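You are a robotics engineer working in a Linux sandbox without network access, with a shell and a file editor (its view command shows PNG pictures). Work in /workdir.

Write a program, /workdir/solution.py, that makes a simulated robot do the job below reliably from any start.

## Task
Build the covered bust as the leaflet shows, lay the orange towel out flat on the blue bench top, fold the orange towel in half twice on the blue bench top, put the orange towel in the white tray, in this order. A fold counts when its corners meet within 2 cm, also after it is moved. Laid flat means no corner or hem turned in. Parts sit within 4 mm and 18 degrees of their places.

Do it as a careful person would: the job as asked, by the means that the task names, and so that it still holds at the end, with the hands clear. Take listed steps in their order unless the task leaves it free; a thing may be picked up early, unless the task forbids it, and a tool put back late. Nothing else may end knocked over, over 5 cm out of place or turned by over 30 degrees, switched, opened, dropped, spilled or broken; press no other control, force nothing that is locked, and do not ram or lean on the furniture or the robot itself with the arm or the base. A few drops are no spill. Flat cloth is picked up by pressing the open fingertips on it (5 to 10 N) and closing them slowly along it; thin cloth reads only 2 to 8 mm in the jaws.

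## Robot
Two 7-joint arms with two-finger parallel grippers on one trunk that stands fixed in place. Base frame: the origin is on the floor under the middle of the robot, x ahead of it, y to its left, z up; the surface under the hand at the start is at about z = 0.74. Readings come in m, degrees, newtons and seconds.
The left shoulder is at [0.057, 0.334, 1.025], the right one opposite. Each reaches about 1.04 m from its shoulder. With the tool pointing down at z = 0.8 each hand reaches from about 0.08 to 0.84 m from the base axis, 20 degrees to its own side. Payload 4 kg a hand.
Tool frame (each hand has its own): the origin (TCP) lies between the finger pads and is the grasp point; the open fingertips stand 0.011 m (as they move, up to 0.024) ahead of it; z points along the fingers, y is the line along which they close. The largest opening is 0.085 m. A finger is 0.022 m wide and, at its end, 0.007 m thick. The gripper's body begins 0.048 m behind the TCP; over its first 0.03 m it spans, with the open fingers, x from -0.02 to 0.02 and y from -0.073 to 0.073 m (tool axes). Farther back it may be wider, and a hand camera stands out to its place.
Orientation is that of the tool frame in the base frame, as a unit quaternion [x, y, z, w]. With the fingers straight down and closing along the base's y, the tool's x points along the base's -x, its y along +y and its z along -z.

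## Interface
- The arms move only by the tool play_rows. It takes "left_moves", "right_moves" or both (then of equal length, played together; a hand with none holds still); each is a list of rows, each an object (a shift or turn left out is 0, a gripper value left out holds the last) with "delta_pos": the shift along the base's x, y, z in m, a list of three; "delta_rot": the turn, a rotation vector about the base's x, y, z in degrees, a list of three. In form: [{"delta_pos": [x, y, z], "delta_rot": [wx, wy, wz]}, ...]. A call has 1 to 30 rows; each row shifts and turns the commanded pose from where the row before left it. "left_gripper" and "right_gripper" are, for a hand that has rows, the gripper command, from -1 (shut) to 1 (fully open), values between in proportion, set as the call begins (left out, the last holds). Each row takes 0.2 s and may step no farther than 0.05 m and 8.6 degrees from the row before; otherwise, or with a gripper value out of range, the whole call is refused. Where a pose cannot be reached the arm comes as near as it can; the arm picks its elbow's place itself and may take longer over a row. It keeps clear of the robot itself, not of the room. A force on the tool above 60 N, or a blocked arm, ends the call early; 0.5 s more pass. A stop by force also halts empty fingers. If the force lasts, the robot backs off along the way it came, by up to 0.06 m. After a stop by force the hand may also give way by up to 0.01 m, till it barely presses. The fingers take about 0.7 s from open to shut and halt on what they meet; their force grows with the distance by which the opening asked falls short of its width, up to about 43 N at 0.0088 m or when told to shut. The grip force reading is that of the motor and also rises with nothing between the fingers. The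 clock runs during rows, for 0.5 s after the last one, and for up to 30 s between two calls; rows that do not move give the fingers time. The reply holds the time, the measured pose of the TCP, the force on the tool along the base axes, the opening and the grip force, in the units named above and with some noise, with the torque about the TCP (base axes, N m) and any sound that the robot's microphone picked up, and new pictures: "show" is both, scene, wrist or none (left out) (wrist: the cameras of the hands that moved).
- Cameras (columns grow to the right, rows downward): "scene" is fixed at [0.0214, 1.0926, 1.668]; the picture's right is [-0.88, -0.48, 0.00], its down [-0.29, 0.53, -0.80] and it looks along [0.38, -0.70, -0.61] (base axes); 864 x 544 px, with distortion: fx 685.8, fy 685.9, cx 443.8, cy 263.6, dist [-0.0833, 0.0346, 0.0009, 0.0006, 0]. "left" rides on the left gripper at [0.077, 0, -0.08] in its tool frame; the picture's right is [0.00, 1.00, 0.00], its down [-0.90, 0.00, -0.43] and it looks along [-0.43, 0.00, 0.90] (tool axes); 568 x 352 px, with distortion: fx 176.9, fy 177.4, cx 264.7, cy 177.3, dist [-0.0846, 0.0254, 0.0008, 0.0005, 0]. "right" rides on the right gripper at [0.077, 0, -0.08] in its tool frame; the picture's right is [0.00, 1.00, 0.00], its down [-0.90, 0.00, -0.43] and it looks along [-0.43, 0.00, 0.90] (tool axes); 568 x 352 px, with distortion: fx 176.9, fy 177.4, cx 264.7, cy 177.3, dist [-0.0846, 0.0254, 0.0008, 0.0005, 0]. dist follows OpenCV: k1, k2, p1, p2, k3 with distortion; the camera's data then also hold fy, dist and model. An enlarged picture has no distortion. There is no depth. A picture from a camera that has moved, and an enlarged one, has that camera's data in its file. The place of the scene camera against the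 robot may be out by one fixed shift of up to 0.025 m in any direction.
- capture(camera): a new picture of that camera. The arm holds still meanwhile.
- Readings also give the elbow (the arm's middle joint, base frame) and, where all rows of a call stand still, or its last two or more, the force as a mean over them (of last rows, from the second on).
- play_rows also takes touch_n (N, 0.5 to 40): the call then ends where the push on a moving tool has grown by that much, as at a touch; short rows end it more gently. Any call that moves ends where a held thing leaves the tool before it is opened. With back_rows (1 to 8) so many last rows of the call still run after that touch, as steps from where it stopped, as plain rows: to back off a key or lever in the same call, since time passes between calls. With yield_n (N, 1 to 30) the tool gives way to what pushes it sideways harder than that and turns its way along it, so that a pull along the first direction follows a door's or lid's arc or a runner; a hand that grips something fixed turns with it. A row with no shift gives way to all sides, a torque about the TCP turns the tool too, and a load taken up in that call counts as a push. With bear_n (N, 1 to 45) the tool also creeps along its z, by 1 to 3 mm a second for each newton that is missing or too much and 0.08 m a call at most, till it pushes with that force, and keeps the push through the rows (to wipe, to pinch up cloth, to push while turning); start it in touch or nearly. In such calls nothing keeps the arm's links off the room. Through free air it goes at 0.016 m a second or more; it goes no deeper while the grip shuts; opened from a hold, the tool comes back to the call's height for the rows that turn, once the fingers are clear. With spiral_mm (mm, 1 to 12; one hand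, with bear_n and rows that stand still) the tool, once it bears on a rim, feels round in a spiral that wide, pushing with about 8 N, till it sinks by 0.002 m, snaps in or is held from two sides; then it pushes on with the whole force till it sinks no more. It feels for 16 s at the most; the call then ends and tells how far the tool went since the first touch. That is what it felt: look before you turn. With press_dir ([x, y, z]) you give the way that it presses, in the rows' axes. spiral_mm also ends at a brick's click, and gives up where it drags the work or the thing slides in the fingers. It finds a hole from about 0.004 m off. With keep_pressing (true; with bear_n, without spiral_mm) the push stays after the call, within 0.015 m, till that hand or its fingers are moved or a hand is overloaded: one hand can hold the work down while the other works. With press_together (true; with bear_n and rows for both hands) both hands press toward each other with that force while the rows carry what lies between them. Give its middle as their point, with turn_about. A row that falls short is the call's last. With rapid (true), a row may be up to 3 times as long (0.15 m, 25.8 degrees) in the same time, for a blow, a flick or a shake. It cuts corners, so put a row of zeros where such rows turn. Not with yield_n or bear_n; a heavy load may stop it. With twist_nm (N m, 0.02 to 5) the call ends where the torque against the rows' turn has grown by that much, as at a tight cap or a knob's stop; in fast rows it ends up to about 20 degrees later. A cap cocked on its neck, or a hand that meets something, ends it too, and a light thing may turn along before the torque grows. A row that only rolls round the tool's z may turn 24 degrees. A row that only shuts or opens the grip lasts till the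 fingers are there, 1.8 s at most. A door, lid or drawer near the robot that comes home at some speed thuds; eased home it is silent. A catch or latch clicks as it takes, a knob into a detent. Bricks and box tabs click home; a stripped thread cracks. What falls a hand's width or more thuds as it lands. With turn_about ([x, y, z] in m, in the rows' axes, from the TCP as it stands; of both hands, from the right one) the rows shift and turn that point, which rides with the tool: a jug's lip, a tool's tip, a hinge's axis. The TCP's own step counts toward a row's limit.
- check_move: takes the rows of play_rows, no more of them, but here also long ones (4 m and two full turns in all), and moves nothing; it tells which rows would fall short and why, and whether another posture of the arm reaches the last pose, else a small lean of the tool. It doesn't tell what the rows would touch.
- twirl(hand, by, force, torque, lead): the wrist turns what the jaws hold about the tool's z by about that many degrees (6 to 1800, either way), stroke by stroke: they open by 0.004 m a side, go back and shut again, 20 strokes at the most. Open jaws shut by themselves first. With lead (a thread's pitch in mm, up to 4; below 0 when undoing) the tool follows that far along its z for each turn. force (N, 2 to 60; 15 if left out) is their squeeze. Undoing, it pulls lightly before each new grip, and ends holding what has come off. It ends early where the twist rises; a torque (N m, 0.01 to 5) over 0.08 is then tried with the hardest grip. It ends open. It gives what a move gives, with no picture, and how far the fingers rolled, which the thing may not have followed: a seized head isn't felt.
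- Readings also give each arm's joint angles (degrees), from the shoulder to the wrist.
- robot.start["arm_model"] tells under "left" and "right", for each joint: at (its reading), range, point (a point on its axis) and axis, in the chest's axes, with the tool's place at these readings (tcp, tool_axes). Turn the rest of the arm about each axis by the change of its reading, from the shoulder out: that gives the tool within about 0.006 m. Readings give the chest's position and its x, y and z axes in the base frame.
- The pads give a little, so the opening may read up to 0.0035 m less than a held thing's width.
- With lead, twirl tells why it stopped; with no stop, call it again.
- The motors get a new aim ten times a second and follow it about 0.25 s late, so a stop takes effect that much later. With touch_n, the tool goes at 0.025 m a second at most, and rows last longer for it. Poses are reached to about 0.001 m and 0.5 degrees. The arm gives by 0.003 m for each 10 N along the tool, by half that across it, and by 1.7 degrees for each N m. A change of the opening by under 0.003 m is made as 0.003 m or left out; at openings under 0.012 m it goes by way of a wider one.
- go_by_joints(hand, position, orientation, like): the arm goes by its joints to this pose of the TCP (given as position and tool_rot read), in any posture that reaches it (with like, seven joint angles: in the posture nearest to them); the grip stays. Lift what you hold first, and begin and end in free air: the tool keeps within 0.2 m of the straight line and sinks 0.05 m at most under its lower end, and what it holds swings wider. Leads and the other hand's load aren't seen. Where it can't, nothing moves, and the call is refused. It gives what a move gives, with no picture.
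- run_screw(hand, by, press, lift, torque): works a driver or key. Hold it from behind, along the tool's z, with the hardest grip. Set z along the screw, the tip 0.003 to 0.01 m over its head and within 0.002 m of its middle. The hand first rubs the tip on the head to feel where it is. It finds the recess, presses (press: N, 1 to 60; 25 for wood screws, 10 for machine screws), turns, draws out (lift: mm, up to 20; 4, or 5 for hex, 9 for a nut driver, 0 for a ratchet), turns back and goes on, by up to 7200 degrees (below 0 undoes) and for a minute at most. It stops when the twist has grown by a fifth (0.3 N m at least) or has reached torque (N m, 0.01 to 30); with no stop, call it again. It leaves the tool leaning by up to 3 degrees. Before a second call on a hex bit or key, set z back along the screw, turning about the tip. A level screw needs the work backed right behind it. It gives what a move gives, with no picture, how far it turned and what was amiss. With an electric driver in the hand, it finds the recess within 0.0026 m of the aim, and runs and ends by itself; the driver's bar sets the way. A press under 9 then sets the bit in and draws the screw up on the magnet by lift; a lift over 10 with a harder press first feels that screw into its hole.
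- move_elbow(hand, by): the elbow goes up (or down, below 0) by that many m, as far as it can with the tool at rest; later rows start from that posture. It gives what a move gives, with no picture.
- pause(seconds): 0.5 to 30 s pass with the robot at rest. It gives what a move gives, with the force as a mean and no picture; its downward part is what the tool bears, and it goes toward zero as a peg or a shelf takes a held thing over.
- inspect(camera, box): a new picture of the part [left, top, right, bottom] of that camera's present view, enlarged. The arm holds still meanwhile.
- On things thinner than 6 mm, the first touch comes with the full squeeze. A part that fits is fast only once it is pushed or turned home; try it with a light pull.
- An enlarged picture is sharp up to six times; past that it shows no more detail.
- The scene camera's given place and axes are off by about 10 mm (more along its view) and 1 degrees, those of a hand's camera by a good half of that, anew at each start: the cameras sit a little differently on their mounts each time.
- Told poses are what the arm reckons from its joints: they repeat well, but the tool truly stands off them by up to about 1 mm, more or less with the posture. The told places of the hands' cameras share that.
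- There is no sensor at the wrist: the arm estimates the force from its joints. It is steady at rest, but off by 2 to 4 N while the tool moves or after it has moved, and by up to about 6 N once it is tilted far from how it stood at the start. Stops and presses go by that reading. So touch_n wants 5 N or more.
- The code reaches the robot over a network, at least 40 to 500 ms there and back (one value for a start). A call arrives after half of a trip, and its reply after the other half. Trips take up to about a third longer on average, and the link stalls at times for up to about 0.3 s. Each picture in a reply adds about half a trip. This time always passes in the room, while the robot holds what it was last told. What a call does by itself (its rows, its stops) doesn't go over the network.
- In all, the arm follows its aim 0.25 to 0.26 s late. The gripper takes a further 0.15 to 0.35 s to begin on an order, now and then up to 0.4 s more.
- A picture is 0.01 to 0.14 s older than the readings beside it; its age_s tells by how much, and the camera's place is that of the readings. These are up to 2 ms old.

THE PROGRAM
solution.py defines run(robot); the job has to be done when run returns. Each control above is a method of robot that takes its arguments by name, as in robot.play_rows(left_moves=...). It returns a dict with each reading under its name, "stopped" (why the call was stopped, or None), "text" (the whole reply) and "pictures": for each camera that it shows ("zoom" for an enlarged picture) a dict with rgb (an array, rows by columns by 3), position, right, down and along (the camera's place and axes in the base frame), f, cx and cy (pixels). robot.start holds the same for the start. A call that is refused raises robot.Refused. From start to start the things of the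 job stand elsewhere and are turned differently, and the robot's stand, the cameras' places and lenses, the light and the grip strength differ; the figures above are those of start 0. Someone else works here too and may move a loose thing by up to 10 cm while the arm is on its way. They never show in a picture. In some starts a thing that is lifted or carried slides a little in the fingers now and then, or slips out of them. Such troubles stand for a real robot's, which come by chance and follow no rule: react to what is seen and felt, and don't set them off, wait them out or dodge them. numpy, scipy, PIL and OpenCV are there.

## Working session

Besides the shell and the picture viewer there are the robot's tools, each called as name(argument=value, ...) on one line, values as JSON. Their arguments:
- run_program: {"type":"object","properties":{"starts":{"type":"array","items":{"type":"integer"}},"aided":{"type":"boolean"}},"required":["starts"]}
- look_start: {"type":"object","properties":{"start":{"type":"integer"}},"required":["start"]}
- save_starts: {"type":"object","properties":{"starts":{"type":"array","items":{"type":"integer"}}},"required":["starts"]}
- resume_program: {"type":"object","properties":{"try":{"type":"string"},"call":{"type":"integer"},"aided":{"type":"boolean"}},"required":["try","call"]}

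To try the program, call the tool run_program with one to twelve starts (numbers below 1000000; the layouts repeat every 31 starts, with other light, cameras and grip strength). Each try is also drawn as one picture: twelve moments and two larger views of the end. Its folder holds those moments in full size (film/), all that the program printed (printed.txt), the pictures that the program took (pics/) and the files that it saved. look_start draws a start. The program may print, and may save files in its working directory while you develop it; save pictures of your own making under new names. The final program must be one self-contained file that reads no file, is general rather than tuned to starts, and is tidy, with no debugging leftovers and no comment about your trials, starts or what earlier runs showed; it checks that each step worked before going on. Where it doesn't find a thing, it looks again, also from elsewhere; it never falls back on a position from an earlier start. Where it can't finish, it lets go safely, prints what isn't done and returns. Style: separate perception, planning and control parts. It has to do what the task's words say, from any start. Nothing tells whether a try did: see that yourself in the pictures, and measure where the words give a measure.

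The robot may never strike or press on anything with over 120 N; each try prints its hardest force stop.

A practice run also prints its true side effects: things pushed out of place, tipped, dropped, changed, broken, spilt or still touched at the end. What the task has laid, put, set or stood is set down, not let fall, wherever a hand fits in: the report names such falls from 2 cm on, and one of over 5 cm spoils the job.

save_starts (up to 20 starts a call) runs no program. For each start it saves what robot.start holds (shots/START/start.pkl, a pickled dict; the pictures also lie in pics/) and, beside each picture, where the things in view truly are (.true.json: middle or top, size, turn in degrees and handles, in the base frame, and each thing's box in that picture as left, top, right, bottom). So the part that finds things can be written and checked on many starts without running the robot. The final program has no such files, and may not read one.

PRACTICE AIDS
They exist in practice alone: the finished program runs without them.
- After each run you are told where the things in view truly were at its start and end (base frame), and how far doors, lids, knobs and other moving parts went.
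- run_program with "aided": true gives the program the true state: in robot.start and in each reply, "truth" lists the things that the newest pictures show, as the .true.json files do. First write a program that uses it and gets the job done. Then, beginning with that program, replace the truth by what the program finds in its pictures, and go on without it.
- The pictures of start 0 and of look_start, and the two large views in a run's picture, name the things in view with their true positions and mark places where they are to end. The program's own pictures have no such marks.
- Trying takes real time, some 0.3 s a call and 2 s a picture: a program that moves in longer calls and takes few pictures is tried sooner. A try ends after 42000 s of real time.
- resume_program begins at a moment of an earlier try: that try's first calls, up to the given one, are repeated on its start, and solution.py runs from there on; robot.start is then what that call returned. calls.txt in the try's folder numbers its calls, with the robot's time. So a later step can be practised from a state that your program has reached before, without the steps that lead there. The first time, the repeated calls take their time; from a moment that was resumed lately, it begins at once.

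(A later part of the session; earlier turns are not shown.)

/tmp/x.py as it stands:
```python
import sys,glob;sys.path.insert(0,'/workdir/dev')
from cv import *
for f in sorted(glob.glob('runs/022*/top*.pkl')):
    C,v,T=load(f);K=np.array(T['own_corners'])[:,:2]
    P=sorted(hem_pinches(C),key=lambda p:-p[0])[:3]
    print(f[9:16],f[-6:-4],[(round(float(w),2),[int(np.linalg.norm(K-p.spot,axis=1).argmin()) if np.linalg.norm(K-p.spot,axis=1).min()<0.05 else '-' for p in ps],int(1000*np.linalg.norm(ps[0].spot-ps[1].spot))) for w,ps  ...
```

```bash
cd /workdir && cat dev/dbg.py dev/d1.py dev/e16.py dev/x.py tools/final.py tools/ed.py; ls dev tools; ls runs | tail -30
```

```text
import pickle,time
TRUTH={};G={};LOG=open('log.txt','w',buffering=1)
def log(*a): print(*a,file=LOG)
np.set_printoptions(precision=1,suppress=True,linewidth=200)
class Spy:
    """dev wrapper: keeps truth, prints stops"""
    def __init__(s,r):
        s._r=r;s.Refused=r.Refused;s.start=dict(r.start);s.note(r.start);s.n=0;s.last=r.start
        if 'left_position' not in s.start or not {'left','right','scene'}<=set(s.start.get('pictures') or {}):
            pics={h:s.note(r.capture(camera=h))['pictures'][h] for h in('left','right','scene')}
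            s.start=dict(r.pause(seconds=0.5));s.start['pictures']=pics;s.n=4
        G['spy']=s
    def note(s,r):
        for t in r.get('truth') or []: TRUTH[t['name']+('_top' if 'top' in t else '')]=t
        if 'left_position' in r: s.last=r
        if r.get('stopped'): log('  STOP',r['time_s'],r['stopped'].split('; the comm')[0])
        return r
    def __getattr__(s,n):
        f=getattr(s._r,n)
        def call(**k):
            s.n+=1;return s.note(f(**k))
        return call
def st(A,h):
    r=A.reading;return f"t={r['time_s']} p={r[h+'_position']} F={r[h+'_force']} w={r[h+'_width']} ff={r[h+'_finger_force']}"
def tw():
    t=TRUTH['orange towel'];c=np.array(t['own_corners']);d=np.linalg.norm(c[:,None]-c,axis=2)*1000;return f"{np.round(1000*(c-[0,0,.74])).astype(int).tolist()} open {t['lies_open']} top {1000*(t['top_z']-.74):.0f}"+(f" SPREAD {d.max():.0f}" if d.max()<80 else f" PAIRS {np.sort(d,1)[:,1].max():.0f}" if np.sort(d,1)[:,1].max()<50 else '')
NAMES={'stand':'bust stand','cover':'clear dust cover','plinth':'walnut plinth','neck':'grey bust neck','head':'grey bust head'}
def debug(msg,thing=None,pose=None,level=0.0):
    r=G['spy'].last;o=f"#{G['spy'].n} t{r['time_s']:.0f} {msg}"
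    if thing is not None:
        o+=' '+thing.name
        t=TRUTH.get(NAMES[thing.name])
        if pose is None: o+=' None'
        elif t:
            y=t['yaw']+180;q=np.array(t['centre'][:2])+direction(y)*{'head':-0.0192,'neck':-0.0062}.get(thing.name,0)
            o+=f" true-est {(q-pose[:2])*1000} z {(t['foot_top_z'][0]-0.74-level)*1000:.0f} yaw {wrap(y-pose[2],thing.period or 360) if thing is not COVER else 0:.1f} tilt {t['tilt']}"
        else: o+=f" {pose*[1000,1000,1]}"
    log(o+f" | w {r['left_width']*1000:.1f} F {r['left_force']} j7 {r['left_joint angles'][6]:.0f}")
_v=[0]
def debug_view(view,cloth):
    _v[0]+=1;pickle.dump((view.picture,view.bench_tone,TRUTH['orange towel'],G['arms'].mount[min(SIDE,key=lambda h:np.linalg.norm(G['arms'].position(h)-view.origin))]),open(f'top{_v[0]:02d}.pkl','wb'))
    q,m=cloth.quadrilateral
    log(f"#{G['spy'].n} t{G['spy'].last['time_s']:.0f} VIEW{_v[0]} {tw()} area {cloth.area/.10275:.2f} whole {cloth.whole} misfit {m*1000:.0f} sides {np.linalg.norm(q-np.roll(q,1,0),axis=1)*1000}")
def setup(robot,bust=True):
    """survey and bust, or the state that an earlier try saved"""
    import os
    S=Spy(robot);A=G['arms']=Arms(S);P=Workplace(A)
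    if robot.start['time_s']>1:
        import glob
        for f in sorted(glob.glob('/workdir/runs/*/state.pkl'))[::-1]:
            d=pickle.load(open(f,'rb'))
            if np.linalg.norm(d['poses'][0][:2]-TRUTH['blue bench top_top']['top'][:2]-[-0.055,0.29])<0.004: break
        log('state',f)
        A.mount,A.bench_tone=d['mount'],d['tone'];P.plan=BenchPlan.__new__(BenchPlan);P.plan.__dict__=d['plan'];P.plan.grid=Grid((0.15, -0.95), (1.25, 0.95), 0.005)
        P.poses=dict(zip(P.poses,d['poses']));P.built=list(Bust.order);return S,A,P
    P.survey()
    if bust: Bust(P).build()
    pickle.dump(dict(mount=A.mount,tone=A.bench_tone,plan={k:v for k,v in P.plan.__dict__.items() if k not in('views','grid')},poses=list(P.poses.values())),open('state.pkl','wb'))
    log(f'#{S.n} BUST DONE');return S,A,P
def run(robot):
    S,A,P=setup(robot);A.go_home();T=Towel(P)
    try: T.fold_and_stow();log('DONE')
    except Trouble as e: log(e)
    A.go_home();log('covered',Bust(P).covered());A.go_home()
def packet():
    c=np.array(TRUTH['orange towel']['own_corners'])*1000;c=c[IDS];return (c-np.r_[c[:,:2].mean(0),740]).round().astype(int).T.tolist()
def layers():
    global IDS
    c=np.array(TRUTH['orange towel']['own_corners']);o=np.argsort(c[:,1]);r,l=o[:2],o[2:]
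    r=r[np.argsort(-c[r,2])];l=l[np.argsort(c[l,2])];IDS=[*r,*l];log('HALVED',packet())
def endview(T):
    A=T.arms;T.see();log('PACKET',packet());save(cv2.resize(A.look('right' if T.near[1]<=0 else 'left',at_height(T.near,0),0.15).rgb[:,108:460],(330,330)),'end')
def single(T,c,insets,openings,bias=0.004):
    A=T.arms;h='right';site=T.site;q,_=c.quadrilateral
    along=unit(q[0]+q[3]-q[1]-q[2]);across=turned(along,-90)
    for k,(inset,op) in enumerate(zip(insets,openings)):
        spot=q[2:].mean(0)-inset*across-bias*along
        yaw=unwound(h,at_height(spot,0),np.r_[heading(across)+180,0,0])[0];swing=-90-heading(across);w=fingertips_at(spot,np.r_[yaw,0,0]);p=Pinch(spot,opening=op)
        if k==0: T.take(c,{h:(p,w)})
        else:
            A.grip([h],0.02,rest=2);A.shift(h,0.035*UP,step=0.012);A.follow({h:[raised(w,0.035)]},opening=op);wrist(A,h,'ridge',0.07);A.follow({h:[raised(w,0.007)]},step=0.01);A.pinch({h:p})
        wrist(A,h,'pinched',0.07)
    th=np.degrees(np.arctan((0.068-inset)/0.094))
    W=lambda p,z,sh,k=0:fingertips_at(np.array(p),np.r_[yaw+sh*swing+k*th,(1-k)*th*turned(across,sh*swing)],z)
    H=0.22;y=site.middle;f=site.front
    log(A.follow({h:[W(spot,H,0),W(spot,H,0.5),W(spot,H,1),W([f-0.045,y],H,1),W([f-0.045,y],0.06,1)]},step=0.02,turn=6,rest=2));scene(A,'edge',r=90,p=A.position(h)-0.1*UP)
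    log(A.follow({h:[W([f+0.02,y],0.035,1,0.7),W([f+0.05,y],0.03,1,1),W([f+H-0.03,y],0.025,1,1),W([f+H,y],0.012,1,1)]},step=0.015));wrist(A,h,'laid',0.12)
    T.let_go([h],(1,0))
def inair(T,c,lift,h):
    A=T.arms;f=second_fold(c,T.site);holds={h:(p._replace(opening=0.06),w) for h,(p,w) in f.holds.items()}
    T.come_down(c,holds);A.shift('left',0.045*UP,step=0.015);A.pinch({'right':holds['right'][0]})
    A.follow({'right':[raised(holds['right'][1],lift)]},step=0.008,rest=2)
    wrist(A,'left','ridge',0.07);A.follow({'left':[raised(holds['left'][1],h)]},step=0.012)
    for o in(0.04,0.025,0.012,0): A.grip(['left'],o,rest=2)
    wrist(A,'left','pinched',0.07)
    log(A.follow(f.hoist,step=0.02,turn=6,rest=2),A.width('left'),A.width('right'));scene(A,'edge',r=90,p=A.position('right')-0.1*UP);log(A.follow(f.lay,step=0.015));wrist(A,'right','laid',0.12)
    T.let_go(SIDE,(1,0))
def run(robot):
    S,A,P=setup(robot);T=Towel(P);T.folds=1;v=variant();T.near=np.array([T.site.front+0.13,T.site.middle])
    c=T.see();layers()
    [lambda:single(T,c,(0.044,),(0.055,)),lambda:single(T,c,(0.054,),(0.06,)),lambda:inair(T,c,0.022,0.008)][v%3]()
    T.folds=2;T.near=np.array([T.site.front+0.13,T.site.middle]);endview(T)

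_n=[0]
def save(im,tag):
    im=np.ascontiguousarray(im);cv2.putText(im,tag,(5,20),0,0.55,(255,255,0),1)
    _n[0]+=1;cv2.imwrite(f'x{_n[0]:02d}.png',im[...,::-1])
def tc():
    t=TRUTH['orange towel'];return f"{np.round(1000*(np.array(t['own_corners'])-[0,0,.74])).astype(int).tolist()} open {t['lies_open']} top {1000*(t['top_z']-.74):.0f}"
def scene(A,tag='',p=None,r=45,h='left'):
    S=A.robot;p=A.position(h)+A.rotation(h).apply([0,0,0.02]) if p is None else p;L=S.start['pictures']['scene'];x=p-L['position']
    u=np.array([x@L['right'],x@L['down']])/(x@L['along'])*L['f']+[L['cx'],L['cy']]
    im=S.inspect(camera='scene',box=[int(max(u[0]-r,0)),int(max(u[1]-r,0)),int(min(u[0]+r,864)),int(min(u[1]+r,544))])['pictures']['zoom']['rgb']
    save(cv2.resize(np.ascontiguousarray(im[:,160:704]),(330,330),interpolation=cv2.INTER_AREA),tag);log(f'#{S.n} {tag} {tc()} w {A.width("left")*1000:.1f} {A.width("right")*1000:.1f}')
def wrist(A,h,tag,r=0.04):
    v=A.look(h,A.position(h)+A.rotation(h).apply([0,0,0.02]),r);save(cv2.resize(v.rgb[:,108:460],(330,330)),tag);log(f'#{A.robot.n} {tag} {tc()} w {A.width("left")*1000:.1f} {A.width("right")*1000:.1f}')
def lr(spots):
    s=sorted(spots,key=lambda p:-p[1]);return dict(zip(SIDE,s))
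def drag(A,spots,shifts,force=5,rows=8):
    w={h:hand_over(h,spots[h],0,SIDE[h]*90) for h in spots}
    A.follow({h:[leaned_to_reach(h,*raised(w[h],0.1)),raised(w[h],0.03)] for h in w},opening=0.012)
    A.follow({h:[raised(w[h],0.006)] for h in w},step=0.012)
    A.grip(spots,0.012,rest=4,bear_n=force,press_dir=[0,0,-1])
    A.reading=A.robot.play_rows(**{h+'_moves':[{'delta_pos':[*(np.array(shifts[h])/rows).tolist(),0]}]*rows for h in spots},bear_n=force,press_dir=[0,0,-1])
    log('dragged',[(1000*(A.position(h)-w[h][0]),A.force(h)) for h in w])
    A.follow({h:[raised(A.waypoint(h),0.05)] for h in w},step=0.02)
def corners(T):
    c=T.see();q,_=c.quadrilateral();o=q[np.argsort(q[:,0])];return c,lr(o[:2]),lr(o[2:])
def variant():
    f='/workdir/dev/variant.txt';v=int(open(f).read());open(f,'w').write(str(v+1));log('VARIANT',v);return v
def gather(A,ws,opening,force=7,steps=4):
    A.follow({h:[leaned_to_reach(h,*raised(w,0.12)),raised(w,0.04)] for h,w in ws.items()},opening=opening)
    A.follow({h:[raised(w,0.008)] for h,w in ws.items()},step=0.014)
    A.grip(ws,opening,rest=5,bear_n=force,press_dir=[0,0,-1])
    for s in range(1,steps+1): A.grip(ws,opening*(1-s/steps),rest=2,bear_n=force,press_dir=[0,0,-1])
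def release(A,hs,out,opening=0.024):
    o=np.r_[out,0]
    A.follow({h:[(A.position(h)+o*opening/2,None)] for h in hs},step=0.008,opening=opening,rest=2)
    A.follow({h:[(A.position(h)+o*0.03+z*UP,None) for z in(0,0.05)] for h in hs},step=0.008)
def fold1(A,T):
    c,N,F=corners(T)
    M={h:(N[h]+F[h])/2 for h in SIDE};u=unit(M['left']-M['right']);span=np.linalg.norm(M['left']-M['right'])-0.034
    ws={h:hand_over(h,M[h]-SIDE[h]*0.017*u,0,heading(u)-90+SIDE[h]*90) for h in SIDE}
    gather(A,ws,0.05)
    A.follow({h:[raised(ws[h],0.16)] for h in SIDE},step=0.02)
    f,m=T.site
    def play(*c,**k): return A.follow({h:[hand_over(h,np.array([f+a,m+SIDE[h]*span/2]),z,SIDE[h]*90) for a,z in c] for h in SIDE},**k)
    play((-0.045,0.16),(-0.045,0.05),step=0.02,rest=2);scene(A,'edge',r=100)
    play((0.02,0.025),(0.13,0.02),(0.16,0.008),step=0.015)
    release(A,SIDE,[1,0])
    T.near=np.array([f+0.12,m]);T.see();log(f'#{A.robot.n} FOLD1',tc())
def fold2(A,T,force=8,op=0.05):
    c,N,F=corners(T);f,m=T.site
    mid=(sum(N.values())+sum(F.values()))/4;u=unit(N['left']+F['left']-N['right']-F['right']);v=turned(u,-90)
    span=0.11;sg={'left':-1,'right':1};ws={}
    for h,s in sg.items():
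        spot=mid+s*v*span/2
        ws[h]=fingertips_at(spot,unwound(h,at_height(spot,0),np.r_[heading(v)+180,v*(32 if s<0 else 0)]))
    swing=-90-heading(v)
    def turnp(sh,z,x): return {h:fingertips_at(x+turned(sg[h]*v*span/2,sh*swing),np.r_[ws[h][1][0]+sh*swing,(1-sh)*turned(ws[h][1][1:],sh*swing)+sh*np.array([0,-SIDE[h]*(24 if sg[h]<0 else 6)])],z) for h in SIDE}
    P_=[turnp(0,0.22,mid),turnp(.5,0.22,mid),turnp(1,0.22,mid)]
    gather(A,ws,op,force);wrist(A,'left','pinched2',0.06);wrist(A,'right','pinched2',0.06)
    log(A.follow({h:[p[h] for p in P_] for h in SIDE},step=0.02,turn=6))
    def play(*c,**k): return A.follow({h:[turnp(1,z,np.array([f+a,m]))[h] for a,z in c] for h in SIDE},**k)
    scene(A,'up2',r=90,p=A.position('right')-0.1*UP)
    log(play((-0.045,0.22),(-0.045,0.06),step=0.02,rest=2));scene(A,'edge2',r=90,p=A.position('right')-0.1*UP)
    log(play((0.02,0.03),(0.19,0.025),(0.22,0.012),step=0.015));wrist(A,'right','end2',0.09)
    release(A,SIDE,[1,0],0.03);T.near=np.array([f+0.13,m]);T.see();log(f'#{A.robot.n} FOLD2',tc())
def tipoff(o): return np.interp(o,[0,0.02,0.04,0.06,0.085],[0.0238,0.0232,0.0215,0.018,0.011])
def stow(A,T,v):
    c,N,F=corners(T);f,m=T.site;h='right';tray=T.place.plan.tray
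    e,near=(F['left']+F['right'])/2,(N['left']+N['right'])/2;inw=unit(near-e)
    o,leans,force=[(0.072,(4,4,5,7,10,12,12),7),(0.05,(6,7,9,13,16,16),7),(0.08,(3,3,3,3,3,3,3),10)][v];d=o-0.006
    yaw=heading(inw)%360-270;n=len(leans)-1
    def pose(k,z=0.004):
        op=o*(1-k/n);att=np.r_[yaw,leans[k]*inw];R=tool_rotation(att);y=R.apply([0,1,0]);y*=np.sign(y[:2]@inw)
        return at_height(e+d*inw,z)-y*op/2-R.apply(UP)*tipoff(op),att
    A.follow({h:[raised(pose(0),0.12),raised(pose(0),0.04)]},opening=o);A.follow({h:[raised(pose(0),0.006)]},step=0.014)
    pr=dict(bear_n=force,press_dir=[0,0,-1]);A.grip([h],o,rest=5,**pr);log('z',1000*(A.position(h)-pose(0)[0]),A.reading['right_torque'])
    for k in range(1,n+1):
        dp=pose(k)[0]-pose(k-1)[0];dr=(tool_rotation(pose(k)[1])*tool_rotation(pose(k-1)[1]).inv()).as_rotvec(degrees=True)
        A.reading=A.robot.play_rows(right_moves=[{'delta_pos':[dp[0],dp[1],0],'delta_rot':dr.tolist()},{'delta_pos':[0,0,0]}],right_gripper=gripper_command(o*(1-k/n)),**pr)
        if k in(n//2,n): wrist(A,h,f'k{k}',0.09);log('z',1000*(A.position(h)-pose(k)[0]),A.reading['right_torque'])
    A.follow({h:[hand_over(h,e+a*inw,z,yaw) for a,z in((d+0.005,0.05),(d+0.03,0.11),(0.15,0.2))]},step=0.02);scene(A,'up3',r=90,p=A.position(h)-0.1*UP)
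    def play(*c,**k): return A.follow({h:[hand_over(h,np.array([a,tray[1]+0.003]),z,-90) for a,z in c]},**k)
    L=0.1875-d;t=tray[0];play((f-0.04,0.2),(f-0.04,L-0.02),step=0.02,turn=6,rest=2);scene(A,'hang',r=90,p=A.position(h)-0.08*UP)
    play((f+0.04,0.08),(t+0.0,0.055),(t+0.095-d,0.015),step=0.012);wrist(A,h,'end3',0.09)
    A.follow({h:[(A.position(h)+[0.03,0,0],None)]},step=0.008,opening=0.06,rest=2);A.follow({h:[raised(A.waypoint(h),0.06)]},step=0.01)
    T.near=tray[:2];T.see();log(f'#{A.robot.n} STOW',tc(),TRUTH['white tray']['centre'])
def stow2(A,T,v,crease=None):
    c,N,F=corners(T);log('STANDING',tc());f,m=T.site;h='right';tray=T.place.plan.tray
    e,near=(F['left']+F['right'])/2,(N['left']+N['right'])/2;inw=unit(near-e);yaw=heading(inw)%360-270
    log('edge',1000*e,1000*crease)
    w=hand_over(h,crease,0,yaw)
    A.follow({h:[raised(w,0.12),raised(w,0.06)]},opening=0.06);wrist(A,h,'above',0.1);A.follow({h:[raised(w,0.006)]},step=0.014)
    for o in(0.04,0.02,0): A.grip([h],o,rest=2)
    wrist(A,h,'regrasp',0.09);t=tray[0]
    if v==0:
        A.follow({h:[hand_over(h,crease+a*inw,z,yaw) for a,z in((0.005,0.05),(0.04,0.12),(0.12,0.2))]},step=0.02);scene(A,'up3',r=90,p=A.position(h)-0.1*UP)
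        def play(*c,**k): return A.follow({h:[hand_over(h,np.array([a,tray[1]+0.003]),z,-90) for a,z in c]},**k)
        play((f-0.04,0.2),(f-0.04,0.12),step=0.02,turn=6,rest=2)
        play((f+0.04,0.07),(t+0.0,0.05),(t+0.075,0.015),step=0.012);out=[1,0]
    else:
        end=np.array([t,tray[1]-0.078]);L=np.linalg.norm(end-crease);way=unit(end-crease);th0=wrap(heading(-inw)-heading(way));P=[]
        for s in np.linspace(0,L,15)[1:]:
            p=crease+way*s;th=2*np.degrees(np.arctan(np.tan(np.radians(th0/2))*np.exp(-s/0.11)))
            z=np.interp(p[1]-tray[1],[-0.078,0,0.06,0.15,0.2],[0.016,0.035,0.05,0.05,0.02])
            P.append(hand_over(h,p,z,heading(way)+th-90))
        A.follow({h:P[:8]},step=0.015);scene(A,'rim',r=90,p=A.position(h)-0.03*UP);A.follow({h:P[8:]},step=0.015);out=[0,-1]
    wrist(A,h,'end3',0.09);o=np.r_[out,0]
    A.follow({h:[(A.position(h)+o*0.008,None)]},step=0.008,opening=0.02,rest=2);A.follow({h:[(A.position(h)+o*0.012+0.03*UP,None),(A.position(h)+o*0.012+0.07*UP,None)]},step=0.01)
    T.near=tray[:2];T.see();log(f'#{A.robot.n} STOW',tc(),TRUTH['white tray']['centre'])
"""src -> solution.py with all debug statements stripped"""
import ast,glob
s=''.join(open(f).read() for f in sorted(glob.glob('/workdir/src/*.py')));L=s.split('\n');drop=set()
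isdbg=lambda n:isinstance(n,ast.Expr) and isinstance(n.value,ast.Call) and getattr(n.value.func,'id','').startswith('debug')
for n in ast.walk(ast.parse(s)):
    if isdbg(n) or isinstance(n,ast.If) and all(map(isdbg,n.body)) and not n.orelse: drop|=set(range(n.lineno-1,n.end_lineno))
s='\n'.join(l for i,l in enumerate(L) if i not in drop).rstrip()+'\n';ast.parse(s);assert 'debug' not in s and 'TRUTH' not in s
open('/workdir/solution.py','w').write(s);print(len(s.split('\n')),'lines')
def sub(p,*pairs):
    p='/workdir/'+p;s=open(p).read()
    for a,b in pairs:
        if isinstance(a,tuple): i=s.index(a[0]);j=s.index(a[1],i) if a[1] else len(s);s=s[:i]+b+s[j:]
        else:
            assert a in s,a
            s=s.replace(a,b)
    open(p,'w').write(s)
dev:
b1.py
b2.py
b3.py
c1.py
c2.py
c3.py
cal.py
cr.py
cv.py
cz.py
d1.py
dbg.py
e1.py
e10.py
e11.py
e12.py
e13.py
e14.py
e15.py
e16.py
e17.py
e2.py
e3.py
e4.py
e5.py
e6.py
e7.py
e8.py
e9.py
fm.py
fv.py
lib0.py
model.py
model2.py
runv.py
sk2.py
sol.py
sol_old.py
src_v1
state.pkl
stats.py
surv.py
t1.py
t10.py
t11.py
t12.py
t13.py
t2.py
t3.py
t4.py
t5.py
t6.py
t7.py
t8.py
t9.py
tl.py
variant.txt
x.py

tools:
brief.py
ed.py
f2.py
final.py
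ir.py
last.sh
lay.py
mont.py
sk.py
tab.py
tab2.py
tlog.sh
v1.py
v2.py
v3.py
v4.py
xl.sh
xs.sh
057_start8
058_start17
059_start17
060_start17
061_start15
062_start15
063_start15
064_start15
065_start15
066_start13
067_start13
068_start13
069_start13
070_start13
071_start15
072_start13
073_start13
074_start15
075_start15
076_start17
077_start17
078_start17
079_start17
080_start17
081_start17
082_start17
083_start17
084_start17
085_start13
086_start13
```

```bash
cd /workdir && cat src/10_camera* src/20_things* src/25_bench*
```

```text
# ======================================================================================
# Perception: cameras
# ======================================================================================

CAMERA_PLACE = np.array([0.077, 0.0, -0.08])
CAMERA_AXES = np.array([[0.0, -0.903, -0.43], [1.0, 0.0, 0.0], [0.0, -0.43, 0.903]])

# Tests on redness, yellowness and lightness against the bench top.
MATERIALS = {
    "bench": lambda red, yellow, light: (yellow < 0.06) & (red < 0.06),
    "clear": lambda red, yellow, light: (yellow < 0.17) & (red < 0.08),
    "tint": lambda red, yellow, light: (yellow - red > 0.055) & (red < 0.07) & (yellow < 0.22),
    "stone": lambda red, yellow, light: ((yellow - red > 0.105) & (yellow > 0.17) & (red > 0.05) & (red < 0.3)
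                                         & (light > -1.0)),
    "black": lambda red, yellow, light: (red > 0.08) & (red < 0.3) & (yellow - red < 0.14) & (light < 0.1),
    "white": lambda red, yellow, light: (red > 0.08) & (red < 0.3) & (yellow - red < 0.14) & (light > 0.4),
    "wood": lambda red, yellow, light: (red > 0.3) & (yellow < 0.9) & (yellow - red < 0.2),
    "brass": lambda red, yellow, light: (yellow > 0.7) & (red < 0.6 * yellow),
    "orange": lambda red, yellow, light: (red > 0.6) & (yellow > 0.8),
    "cloth": lambda red, yellow, light: (red > 0.43) & (yellow > 0.42),
    "stripe": lambda red, yellow, light: (red <= 0.43) & (yellow > 0.2) & (light > 0.1),
}


def disc(width):
    return cv2.getStructuringElement(cv2.MORPH_ELLIPSE, (width, width))


class View:
    """An enlarged picture of a hand camera, corrected for the camera's seat on its mount and its colour cast."""

    def __init__(self, picture, mount, bench_tone=0.0):
        self.picture, self.bench_tone = picture, bench_tone
        self.rgb = np.ascontiguousarray(picture["rgb"], np.uint8)
        self.f = picture["f"]
        self.middle = np.array([picture["cx"], picture["cy"]])
        told = np.stack([picture["right"], picture["down"], picture["along"]], axis=1)
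        self.origin = np.asarray(picture["position"]) + told @ mount[:3]
        self.axes = told @ Rotation.from_rotvec(mount[3:]).as_matrix()

    @cached_property
    def tone(self):
        """Logarithms of red over green, green over blue and brightness, each less the bench's."""
        red, green, blue = np.log(cv2.GaussianBlur(self.rgb.astype(np.float32), (0, 0), 1.2) + 3).transpose(2, 0, 1)
        return np.dstack([red - green, green - blue, green]) - np.float32(self.bench_tone)

    def shows(self, material, least=5):
        """Mask of the patches of that material that are at least so many pixels wide."""
        mask = MATERIALS[material](*self.tone.transpose(2, 0, 1)).astype(np.uint8)
        return cv2.morphologyEx(mask, cv2.MORPH_OPEN, disc(least))

    def project(self, points):
        local = (np.asarray(points) - self.origin) @ self.axes
        return local[..., :2] / np.maximum(local[..., 2:], 1e-3) * self.f + self.middle

    def rays(self, pixels):
        flat = (np.asarray(pixels) - self.middle) / self.f
        rays = np.concatenate([flat, np.ones_like(flat[..., :1])], axis=-1) @ self.axes.T
        return rays / np.linalg.norm(rays, axis=-1, keepdims=True)

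    def sample(self, spots, height=0.0):
        """The colours at rows of spots on the level so high over the bench."""
        pixels = self.project(np.insert(spots, 2, BENCH_Z + height, axis=-1)).astype(np.float32)
        return cv2.remap(self.rgb.astype(np.float32), pixels, None, cv2.INTER_LINEAR)

    def pixel_size(self, point):
        return (point - self.origin) @ self.axes[:, 2] / self.f

    def on_level(self, pixels, height=0.0):
        """Where the pixels' rays meet the level so high over the bench."""
        rays = self.rays(pixels)
        return self.origin[:2] + rays[..., :2] * (BENCH_Z + height - self.origin[2]) / rays[..., 2:]


def find_bench_tone(pictures):
    """The commonest tone among the bluer pixels, which is that of the bench top."""
    tones = np.concatenate([View(picture, np.zeros(6)).tone[::6, ::6].reshape(-1, 3) for picture in pictures])
    blueness = -tones[:, :2].sum(axis=1)
    return np.median(tones[blueness > np.percentile(blueness, 85) - 0.08], axis=0)


def find_specks(rgb):
    """Pixels of the small light marks on a plain surface."""
    plain = cv2.medianBlur(rgb, 21).astype(np.float32)
    window = np.ones((15, 15), np.uint8)
    spread = (cv2.dilate(plain, window) - cv2.erode(plain, window)) / (plain + 15)
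    even = spread.max(axis=2) < 0.16
    if not even.any():
        return np.zeros((0, 2))
    lift = (cv2.GaussianBlur(rgb[..., 0].astype(np.float32), (0, 0), 1.0) - plain[..., 0]) / (plain[..., 0] + 15)
    limit = max(0.09, 7 * np.median(np.abs(lift[even])))
    count, labels, stats, _ = cv2.connectedComponentsWithStats((lift > limit).astype(np.uint8))
    specks = []
    for label in range(1, count):
        left, top, width, height, area = stats[label]
        if not 3 <= area <= 200 or max(width, height) > 20:
            continue
        v, u = np.nonzero(labels[top:top + height, left:left + width] == label)
        v, u = v + top, u + left
        if even[v, u].all() and min(u.min(), v.min()) > 0 and u.max() < rgb.shape[1] - 1 and v.max() < rgb.shape[0] - 1:
            weight = np.maximum(lift[v, u] - 0.4 * lift[v, u].max(), 0)
            specks.append([u @ weight / weight.sum(), v @ weight / weight.sum()])
    return np.reshape(specks, (-1, 2))


def fit_mount(stations):
    """The camera's shift and turn on its mount that make the bench's specks agree from all stations.

    A station is a list of pictures from one pose. Where too few specks agree, the camera is taken to sit as told.
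    """
    seen = [[(picture, find_specks(np.ascontiguousarray(picture["rgb"], np.uint8))) for picture in pictures]
            for pictures in stations]
    seen = [station for station in seen if sum(len(specks) for _, specks in station) >= 5]
    couples = [(i, j) for i in range(len(seen)) for j in range(i)]

    def places(mount):
        return [np.concatenate([View(picture, mount).on_level(specks) for picture, specks in station])
                for station in seen]

    def misfit(mount):
        spots = places(mount)
        gaps = np.concatenate([(spots[i][a] - spots[j][b]).ravel() for i, j, a, b in matches])
        return np.r_[gaps / 0.0005, mount[:3] / 0.005, mount[3:] / 0.01]

    mount, matches = np.zeros(6), []
    spots = places(mount)
    for i, j in couples:
        shifts = spots[i][:, None] - spots[j][None]
        a, b = np.nonzero(np.linalg.norm(shifts, axis=2) < 0.035)
        if len(a):
            agree = np.linalg.norm(shifts[a, b][:, None] - shifts[a, b][None], axis=2) < 0.003
            best = agree[agree.sum(axis=1).argmax()]
            if best.sum() >= 7:
                matches.append((i, j, a[best], b[best]))
    if len(matches) < 3:
        return np.zeros(6)
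    for gate in (0.004, 0.003, 0.002):
        mount = least_squares(misfit, mount, loss="cauchy", x_scale=0.001).x
        spots, matches = places(mount), []
        for i, j in couples:
            gaps, nearest = cKDTree(spots[j]).query(spots[i])
            matches.append((i, j, np.nonzero(gaps < gate)[0], nearest[gaps < gate]))
    if sum(len(match[2]) for match in matches) < 40:
        return np.zeros(6)
    return least_squares(misfit, mount, loss="soft_l1", x_scale=0.001).x

# ======================================================================================
# Perception: the bust's parts, the stand and the cover
# ======================================================================================
# A pose is [x, y, yaw]. A part's own frame has its origin at the hole in its foot and x toward the nose.


def placed(points, pose, level=0.0):
    """Points of a thing's own frame, with the thing at that pose and so high over the bench."""
    return turned(points, pose[2]) + at_height(pose, level)


class Hulls:
    """A solid made of convex pieces, each given by its corners."""

    def __init__(self, *pieces):
        self.balls = np.c_[np.vstack(pieces), np.zeros(sum(map(len, pieces)))]
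        self.cuts = np.cumsum([len(piece) for piece in pieces])[:-1]

    def gaps(self, view, pixels, centres):
        """How far the pixels' rays pass outside the solid whose corners stand at these centres."""
        gaps = []
        for piece in np.split(view.project(centres), self.cuts):
            corners = piece[cv2.convexHull(piece.astype(np.float32), returnPoints=False)[:, 0]]
            edges = np.roll(corners, -1, axis=0) - corners
            normals = edges[:, ::-1] * [1, -1] / np.linalg.norm(edges, axis=1, keepdims=True)
            gaps.append((pixels @ normals.T - (corners * normals).sum(axis=1)).max(axis=1))
        return np.min(gaps, axis=0) * view.pixel_size(centres.mean(axis=0))

    def surface(self):
        shares = np.array([(a, b, 20 - a - b) for a in range(21) for b in range(21 - a)]) / 20
        points = np.vstack([shares @ piece[face] for piece in np.split(self.balls[:, :3], self.cuts)
                            for face in ConvexHull(piece).simplices])
        return points[np.unique(np.round(points / 0.0025), axis=0, return_index=True)[1]]


class Balls:
    """A solid made of overlapping balls, given as x, y, z and radius in millimetres."""

    def __init__(self, balls):
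        self.balls = np.array(balls) / 1000

    def gaps(self, view, pixels, centres):
        """How far the pixels' rays pass outside the solid whose balls stand at these centres."""
        offsets = centres - view.origin
        across = (offsets ** 2).sum(axis=1) - (view.rays(pixels) @ offsets.T) ** 2
        return (np.sqrt(np.maximum(across, 0)) - self.balls[:, 3]).min(axis=1)

    def surface(self):
        ways = Rotation.random(150, random_state=0).apply(UP)
        points = (self.balls[:, None, :3] + self.balls[:, None, 3:] * ways).reshape(-1, 3)
        depth = (self.balls[:, 3] - np.linalg.norm(points[:, None] - self.balls[:, :3], axis=2)).max(axis=1)
        return np.maximum(points[depth < 0.0003], [-1, -1, 0])


def block(half, low, high):
    return [[x, y, z] for x in (-half, half) for y in (-half, half) for z in (low, high)]


def rings(*sizes):
    """Corners of a round solid with these (radius, height) pairs."""
    return np.array([[*(radius * direction(angle)), height] for radius, height in sizes for angle in range(0, 360, 10)])


def mirrored(height, half):
    """Corners of a level section that is alike on both sides, from those of one side in millimetres."""
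    return [[x / 1000, side * y / 1000, height] for x, y in half for side in (1, -1)]


# height: of the face that the next thing sits on; period: the turn after which it looks the same (0: any)
Thing = namedtuple("Thing", "name material backdrop solid height period tolerance")
STAND = Thing("stand", "black", "clear", Hulls(rings((0.0668, 0), (0.0668, 0.013))), 0.020, 0, 0.003)
COVER = Thing("cover", "tint", "bench", Hulls(rings((0.059, 0), (0.0625, 0.148))), 0.15, 0, 0.003)
PLINTH = Thing("plinth", "wood", "clear", Hulls(block(0.023, 0, 0.022), block(0.003, 0.022, 0.042)), 0.022, 90, 0.0015)
NECK = Thing("neck", "stone", "clear", Hulls(
    np.vstack([mirrored(0, [(24.7, 0), (20.1, 9.3), (14.3, 17.8), (-6.2, 17.7), (-17.8, 12.6), (-18.7, 0)]),
               mirrored(0.024, [(23.0, 9.3), (7.0, 18.4), (-12.0, 11.0)]),
               mirrored(0.048, [(32.6, 0), (26.4, 8.3), (20.0, 13.8), (12.0, 16.2), (4.0, 14.0), (-4.4, 9.5)])]),
    np.add(block(0.003, 0.048, 0.064), [0.0137, 0, 0])), 0.048, 360, 0.0016)
HEAD = Thing("head", "stone", "clear", Balls([
    [0.6, -2.5, 17.1, 16.4], [8.6, 0.5, 12.8, 18.6], [44.1, 0.1, 11.1, 10.3], [-2.9, -12.0, 39.3, 7.8],
    [-3.8, 11.2, 47.2, 6.7], [30.4, 0.1, 12.3, 12.0], [-4.9, -11.2, 53.4, 5.1], [-2.4, 11.5, 36.0, 8.0],
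    [-0.4, 2.9, 14.9, 15.7], [-5.7, 11.3, 59.0, 4.1], [14.4, -0.6, 18.3, 16.1], [-2.1, -11.3, 31.9, 8.4],
    [-0.9, -0.1, 13.8, 17.9], [53.4, 0.1, 15.8, 5.0], [5.2, 12.2, 6.8, 8.0], [5.7, -10.7, 8.2, 9.3],
    [4.3, -0.8, 30.5, 6.7], [38.5, -1.0, 9.0, 10.0], [39.2, 0.1, 13.0, 10.0], [-2.5, 12.1, 29.0, 7.9],
    [-5.5, -11.5, 60.6, 2.7], [-4.0, -12.0, 46.8, 6.6], [14.6, -7.4, 8.3, 9.6], [-1.3, -0.1, 11.7, 17.5],
    [-5.0, 3.1, 3.0, 9.9], [23.6, -0.2, 14.1, 12.9]]), 0.065, 360, 0.0013)
PARTS = (PLINTH, NECK, HEAD)


def mask_of(view, thing, least=5):
    mask = view.shows(thing.material, least)
    if thing.name in ("plinth", "neck"):
        mask = mask | view.shows("brass", 3)
    return cv2.morphologyEx(mask, cv2.MORPH_CLOSE, disc(5))


def contours_of(mask):
    return cv2.findContours(mask, cv2.RETR_EXTERNAL, cv2.CHAIN_APPROX_NONE)[0]


def outlines(view, thing, share=0.3):
    """For each patch of the thing's material: its contour, and the part of it that borders on the bench."""
    by_bench = cv2.dilate(view.shows(thing.backdrop), disc(11))
    by_bench[[0, -1]] = by_bench[:, [0, -1]] = 0
    for contour in contours_of(mask_of(view, thing)):
        free = by_bench[contour[:, 0, 1], contour[:, 0, 0]] > 0
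        if free.sum() > 60 and free.mean() > share:
            yield contour, contour[free, 0][::1 + free.sum() // 150].astype(float)


def fit_pose(view, pixels, thing, guess, level):
    """The pose near the guess at which the thing's outline passes through the pixels, and how far off it is."""
    def gaps(pose):
        return thing.solid.gaps(view, pixels, placed(thing.solid.balls[:, :3], pose, level))

    scale = np.array([0.001, 0.001, 3.0 if thing.period else 0.0])
    fit = least_squares(lambda step: gaps(guess + step * scale) / 0.001, np.zeros(3), loss="soft_l1", max_nfev=25)
    return guess + fit.x * scale, float(np.percentile(np.abs(fit.fun), 75)) * 0.001


def silhouette(view, thing, pose, level=0.0, margin=0.0):
    """Mask, at a third of the view's size, of where the thing would show, less that margin."""
    rows, columns = np.mgrid[:view.rgb.shape[0]:3, :view.rgb.shape[1]:3]
    pixels = np.c_[columns.ravel(), rows.ravel()].astype(float)
    return thing.solid.gaps(view, pixels, placed(thing.solid.balls[:, :3], pose, level)).reshape(rows.shape) < -margin


def gone(view, thing, pose, level=0.0):
    """Whether bare bench shows where the thing should be."""
    inside = silhouette(view, thing, pose, level, 0.003)
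    bare = view.shows("bench", 9)[::3, ::3] & (view.tone[::3, ::3, 2] > -0.6)
    debug(f'bare {thing.name} {(bare & inside).sum() / max(inside.sum(), 1):.2f}')
    return (bare & inside).sum() > 0.2 * inside.sum()


def sightings(view, thing, level):
    """Each pose at which the view shows the thing standing upright, with a weight for how well."""
    middle = thing.solid.balls[:, :3].mean(axis=0)
    breadth = np.ptp(thing.solid.balls[:, 1]) + 2 * np.median(thing.solid.balls[:, 3])
    for contour, pixels in outlines(view, thing):
        spot = view.on_level(contour[:, 0].mean(axis=0), level + middle[2])
        size = np.sqrt(cv2.contourArea(contour)) * view.pixel_size(at_height(spot, level + middle[2]))
        if not 0.5 < size / breadth < 2.5:
            continue
        guesses = [np.r_[spot - turned(middle, yaw)[:2], yaw] for yaw in range(0, max(thing.period, 1), 45)]
        pose, misfit = min((fit_pose(view, pixels, thing, guess, level) for guess in guesses), key=lambda fit: fit[1])
        inside = silhouette(view, thing, pose, level)
        patch = cv2.fillPoly(np.zeros(view.rgb.shape[:2], np.uint8), [contour if thing.period else cv2.convexHull(contour)], 1)
        overlap = (inside & patch[::3, ::3]).sum() / max((inside | patch[::3, ::3]).sum(), 1)
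        if misfit < thing.tolerance and overlap > 0.72:
            yield pose, overlap ** 4 * len(pixels) / len(contour) ** 0.5 / (misfit + 0.0003)


def find(views, thing, level=0.0, taken=()):
    """The pose of the upright thing that the views best agree on, or None. Other things stand at the taken poses."""
    seen = [(pose, weight) for view in views for pose, weight in sightings(view, thing, level)
            if all(np.linalg.norm(pose[:2] - other[:2]) > 0.03 for other in taken)]
    if not seen:
        return None
    poses, weights = np.array([pose for pose, _ in seen]), np.array([weight for _, weight in seen])
    close = np.linalg.norm(poses[:, None, :2] - poses[None, :, :2], axis=2) < 0.015
    return poses[np.argmax(close @ weights + weights)]


def find_fallen(views, thing, spot):
    """Rotation and shift of a part that lies about there in any way, from views of several sides; or None."""
    balls, sights, rays = thing.solid.balls, [], []
    for view in views:
        aim = tuple(view.project(at_height(spot, 0.02)))
        contour = max(contours_of(mask_of(view, thing, 11)), key=lambda c: cv2.pointPolygonTest(c, aim, True), default=None)
        if contour is not None and 0.025 < np.sqrt(cv2.contourArea(contour)) * view.pixel_size(at_height(spot, 0)) < 0.075:
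            sights.append((view, contour[::1 + len(contour) // 60, 0].astype(float)))
            rays.append(view.rays(contour[:, 0].mean(axis=0)))
    if len(sights) < 3:
        return None
    across = [np.eye(3) - np.outer(ray, ray) for ray in rays]
    centre = np.linalg.solve(sum(across), sum(a @ view.origin for a, (view, _) in zip(across, sights)))
    middle = np.median(thing.solid.surface(), axis=0)

    def gaps(state):
        centres = Rotation.from_rotvec(state[:3]).apply(balls[:, :3] - middle) + centre + 0.03 * state[3:]
        return np.concatenate([thing.solid.gaps(view, pixels, centres) for view, pixels in sights]) / 0.001

    guesses = np.c_[Rotation.random(700, random_state=0).as_rotvec(), np.zeros((700, 3))]
    guesses = sorted(guesses, key=lambda guess: np.abs(gaps(guess)).mean())[:20]
    fit = min((least_squares(gaps, guess, loss="soft_l1", max_nfev=25) for guess in guesses), key=lambda fit: fit.cost)
    if np.percentile(np.abs(fit.fun), 75) * 0.001 > 1.3 * thing.tolerance:
        return None
    rotation = Rotation.from_rotvec(fit.x[:3])
    return rotation, centre + 0.03 * fit.x[3:] - rotation.apply(middle)


def nose_heading(view, stand):
    """The heading of the stand's lettering, which runs from near its middle toward the nose; None if hidden."""
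    parts = cv2.dilate(view.shows("stone", 11) | view.shows("wood", 11), disc(9))
    spots = view.on_level(np.argwhere((view.tone[..., 2] > 0.55) & (parts == 0))[:, ::-1], STAND.height) - stand[:2]
    spots = spots[np.abs(np.linalg.norm(spots, axis=1) - 0.036) < 0.02]
    if len(spots) < 30:
        return None
    spots = spots[np.linalg.norm(spots - np.median(spots, axis=0), axis=1) < 0.026]
    spread, axes = np.linalg.eigh(np.cov(spots.T))
    if not (spread[0] < 0.004 ** 2 and spread[1] > 0.008 ** 2):
        return None
    return heading(axes[:, 1] * np.sign(axes[:, 1] @ spots.mean(axis=0)))


def find_peg(view, near, height):
    """The middle of the brass peg's top that stands about there and so high, or None."""
    pixels = np.argwhere(view.shows("brass", 3))[:, ::-1]
    spots = view.on_level(pixels, height)
    close = np.linalg.norm(spots - near[:2], axis=1) < 0.009
    if close.sum() < 20:
        return None
    light = view.tone[pixels[close, 1], pixels[close, 0], 2]
    return spots[close][light > np.percentile(light, 90) - 0.35].mean(axis=0)


# ======================================================================================
# Perception: the plan of the bench
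# ======================================================================================

TRAY_HALF = np.array([0.133, 0.108])  # of its floor


class Grid:
    """A raster over the bench; rows run along x and columns along y."""

    def __init__(self, low, high, cell):
        self.low, self.cell = np.array(low, float), cell
        self.shape = tuple(np.round((np.array(high) - self.low) / cell).astype(int))

    def spots(self, mask):
        return self.low + np.argwhere(mask) * self.cell

    def outline(self, contour):
        return self.low + contour.reshape(-1, 2)[:, ::-1] * self.cell

    def sample(self, image, spots):
        cells = np.clip(np.round((np.asarray(spots) - self.low) / self.cell).astype(int), 0, np.array(self.shape) - 1)
        return image[cells[..., 0], cells[..., 1]]

    def disc(self, width):
        return disc(int(width / self.cell) | 1)

    def draw(self, view, image, height=0.0):
        """What the view's image shows on the level so high over the bench."""
        basis = np.c_[[0, self.cell, 0], [self.cell, 0, 0], at_height(self.low, height) - view.origin]
        matrix = np.array([[view.f, 0, view.middle[0]], [0, view.f, view.middle[1]], [0, 0, 1]]) @ view.axes.T @ basis
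        drawn = cv2.warpPerspective(image, matrix, self.shape[::-1], flags=cv2.WARP_INVERSE_MAP | cv2.INTER_NEAREST)
        rows, columns = np.ogrid[:self.shape[0], :self.shape[1]]
        drawn[matrix[2, 0] * columns + matrix[2, 1] * rows + matrix[2, 2] < 0.02] = 0
        return drawn

    def share(self, views, material, height=0.0):
        """For each cell, the share of the views that take it in and show that material there."""
        seen = sum(self.draw(view, np.ones(view.rgb.shape[:2], np.uint8), height) for view in views)
        return sum(self.draw(view, view.shows(material), height) for view in views) / np.maximum(seen, 1)


class BenchPlan:
    """Where the bench top, the tray, the leaflet and the towel are."""

    def __init__(self, views):
        self.views = views
        self.grid = grid = Grid((0.15, -0.95), (1.25, 0.95), 0.005)
        bare = cv2.morphologyEx((grid.share(views, "clear") > 0.15).astype(np.uint8), cv2.MORPH_OPEN, disc(5))
        if not bare.any():
            raise Trouble("the bench top was not found")
        self.top = cv2.fillPoly(np.zeros_like(bare), [cv2.convexHull(max(contours_of(bare), key=cv2.contourArea))], 1)
        self.towel = self.top & (grid.share(views, "orange", 0.01) > 0.5)
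        self.tray, self.in_tray = None, np.zeros_like(bare)
        self.find_tray(views)
        covered = self.top & (1 - bare) & (grid.share(views, "white", 0.015) > 0.3)
        covered = cv2.morphologyEx(covered, cv2.MORPH_CLOSE, grid.disc(0.02))
        self.leaflet = np.zeros_like(bare)
        for contour in contours_of(cv2.morphologyEx(covered & (1 - self.in_tray), cv2.MORPH_OPEN, grid.disc(0.015))):
            if cv2.contourArea(contour) * grid.cell ** 2 > 0.008:
                cv2.fillPoly(self.leaflet, [contour], 1)

    def find_tray(self, views, height=0.015):
        """Take the tray's pose, with x along its long side, from these views. False if they do not show it."""
        grid = self.grid
        pale = grid.share(views, "white", height) + grid.share(views, "stone", height) > 0.6
        solid = cv2.morphologyEx(self.top & pale & (grid.share(views, "clear") < 0.15), cv2.MORPH_CLOSE, grid.disc(0.01))
        solid = cv2.morphologyEx(cv2.drawContours(solid, contours_of(solid), -1, 1, cv2.FILLED), cv2.MORPH_OPEN, grid.disc(0.08))
        for contour in contours_of(solid):
            middle, sides, angle = cv2.minAreaRect(grid.outline(contour).astype(np.float32))
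            if np.abs(np.sort(sides) - [0.23, 0.28]).max() < 0.04 and cv2.contourArea(contour) * grid.cell ** 2 > 0.05:
                self.tray = np.r_[middle, wrap(angle + 90 * (sides[0] < sides[1]), 180)]
                self.in_tray = cv2.dilate(cv2.fillPoly(np.zeros_like(solid), [contour], 1), grid.disc(0.03))
                return True
        return False

    def columns(self):
        """The leaflet and the tray's rim as obstacles. The leaflet leans back from its foot."""
        rim = [self.grid.outline(contour[::4]) for contour in contours_of(self.leaflet)]
        columns = [[*spot, 0.012, BENCH_Z + 0.27] for spots in rim for spot in spots]
        if self.tray is not None:
            corners = placed(np.array([[1, 1, 0], [-1, 1, 0], [-1, -1, 0], [1, -1, 0]]) * np.r_[TRAY_HALF + 0.004, 0], self.tray)
            spots = np.linspace(corners, np.roll(corners, 1, axis=0), 20, endpoint=False).reshape(-1, 3)
            columns += [[*spot[:2], 0.005, BENCH_Z + 0.03] for spot in spots]
        return np.reshape(columns, (-1, 4))

    def tray_holds(self, spots):
        return self.tray is not None and bool((np.abs(turned(spots - self.tray[:2], -self.tray[2])) < TRAY_HALF + 0.006).all())

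    def room(self, spots):
        """How far the spots are from the bench's edge and from the towel."""
        free = self.top & (1 - self.towel)
        return self.grid.sample(cv2.distanceTransform(free, cv2.DIST_L2, 5), spots) * self.grid.cell

    def patches(self, material):
        """The middles of the small patches of that material on the bench."""
        mask = cv2.erode(self.top, disc(5)) & (self.grid.share(self.views, material, 0.015) > 0.5)
        mask &= 1 - (self.in_tray | cv2.dilate(self.leaflet, disc(3)))
        return [self.grid.outline(contour).mean(axis=0) for contour in contours_of(cv2.morphologyEx(mask, cv2.MORPH_OPEN, disc(3)))
                if 0.0003 < cv2.contourArea(contour) * self.grid.cell ** 2 < 0.005]
```

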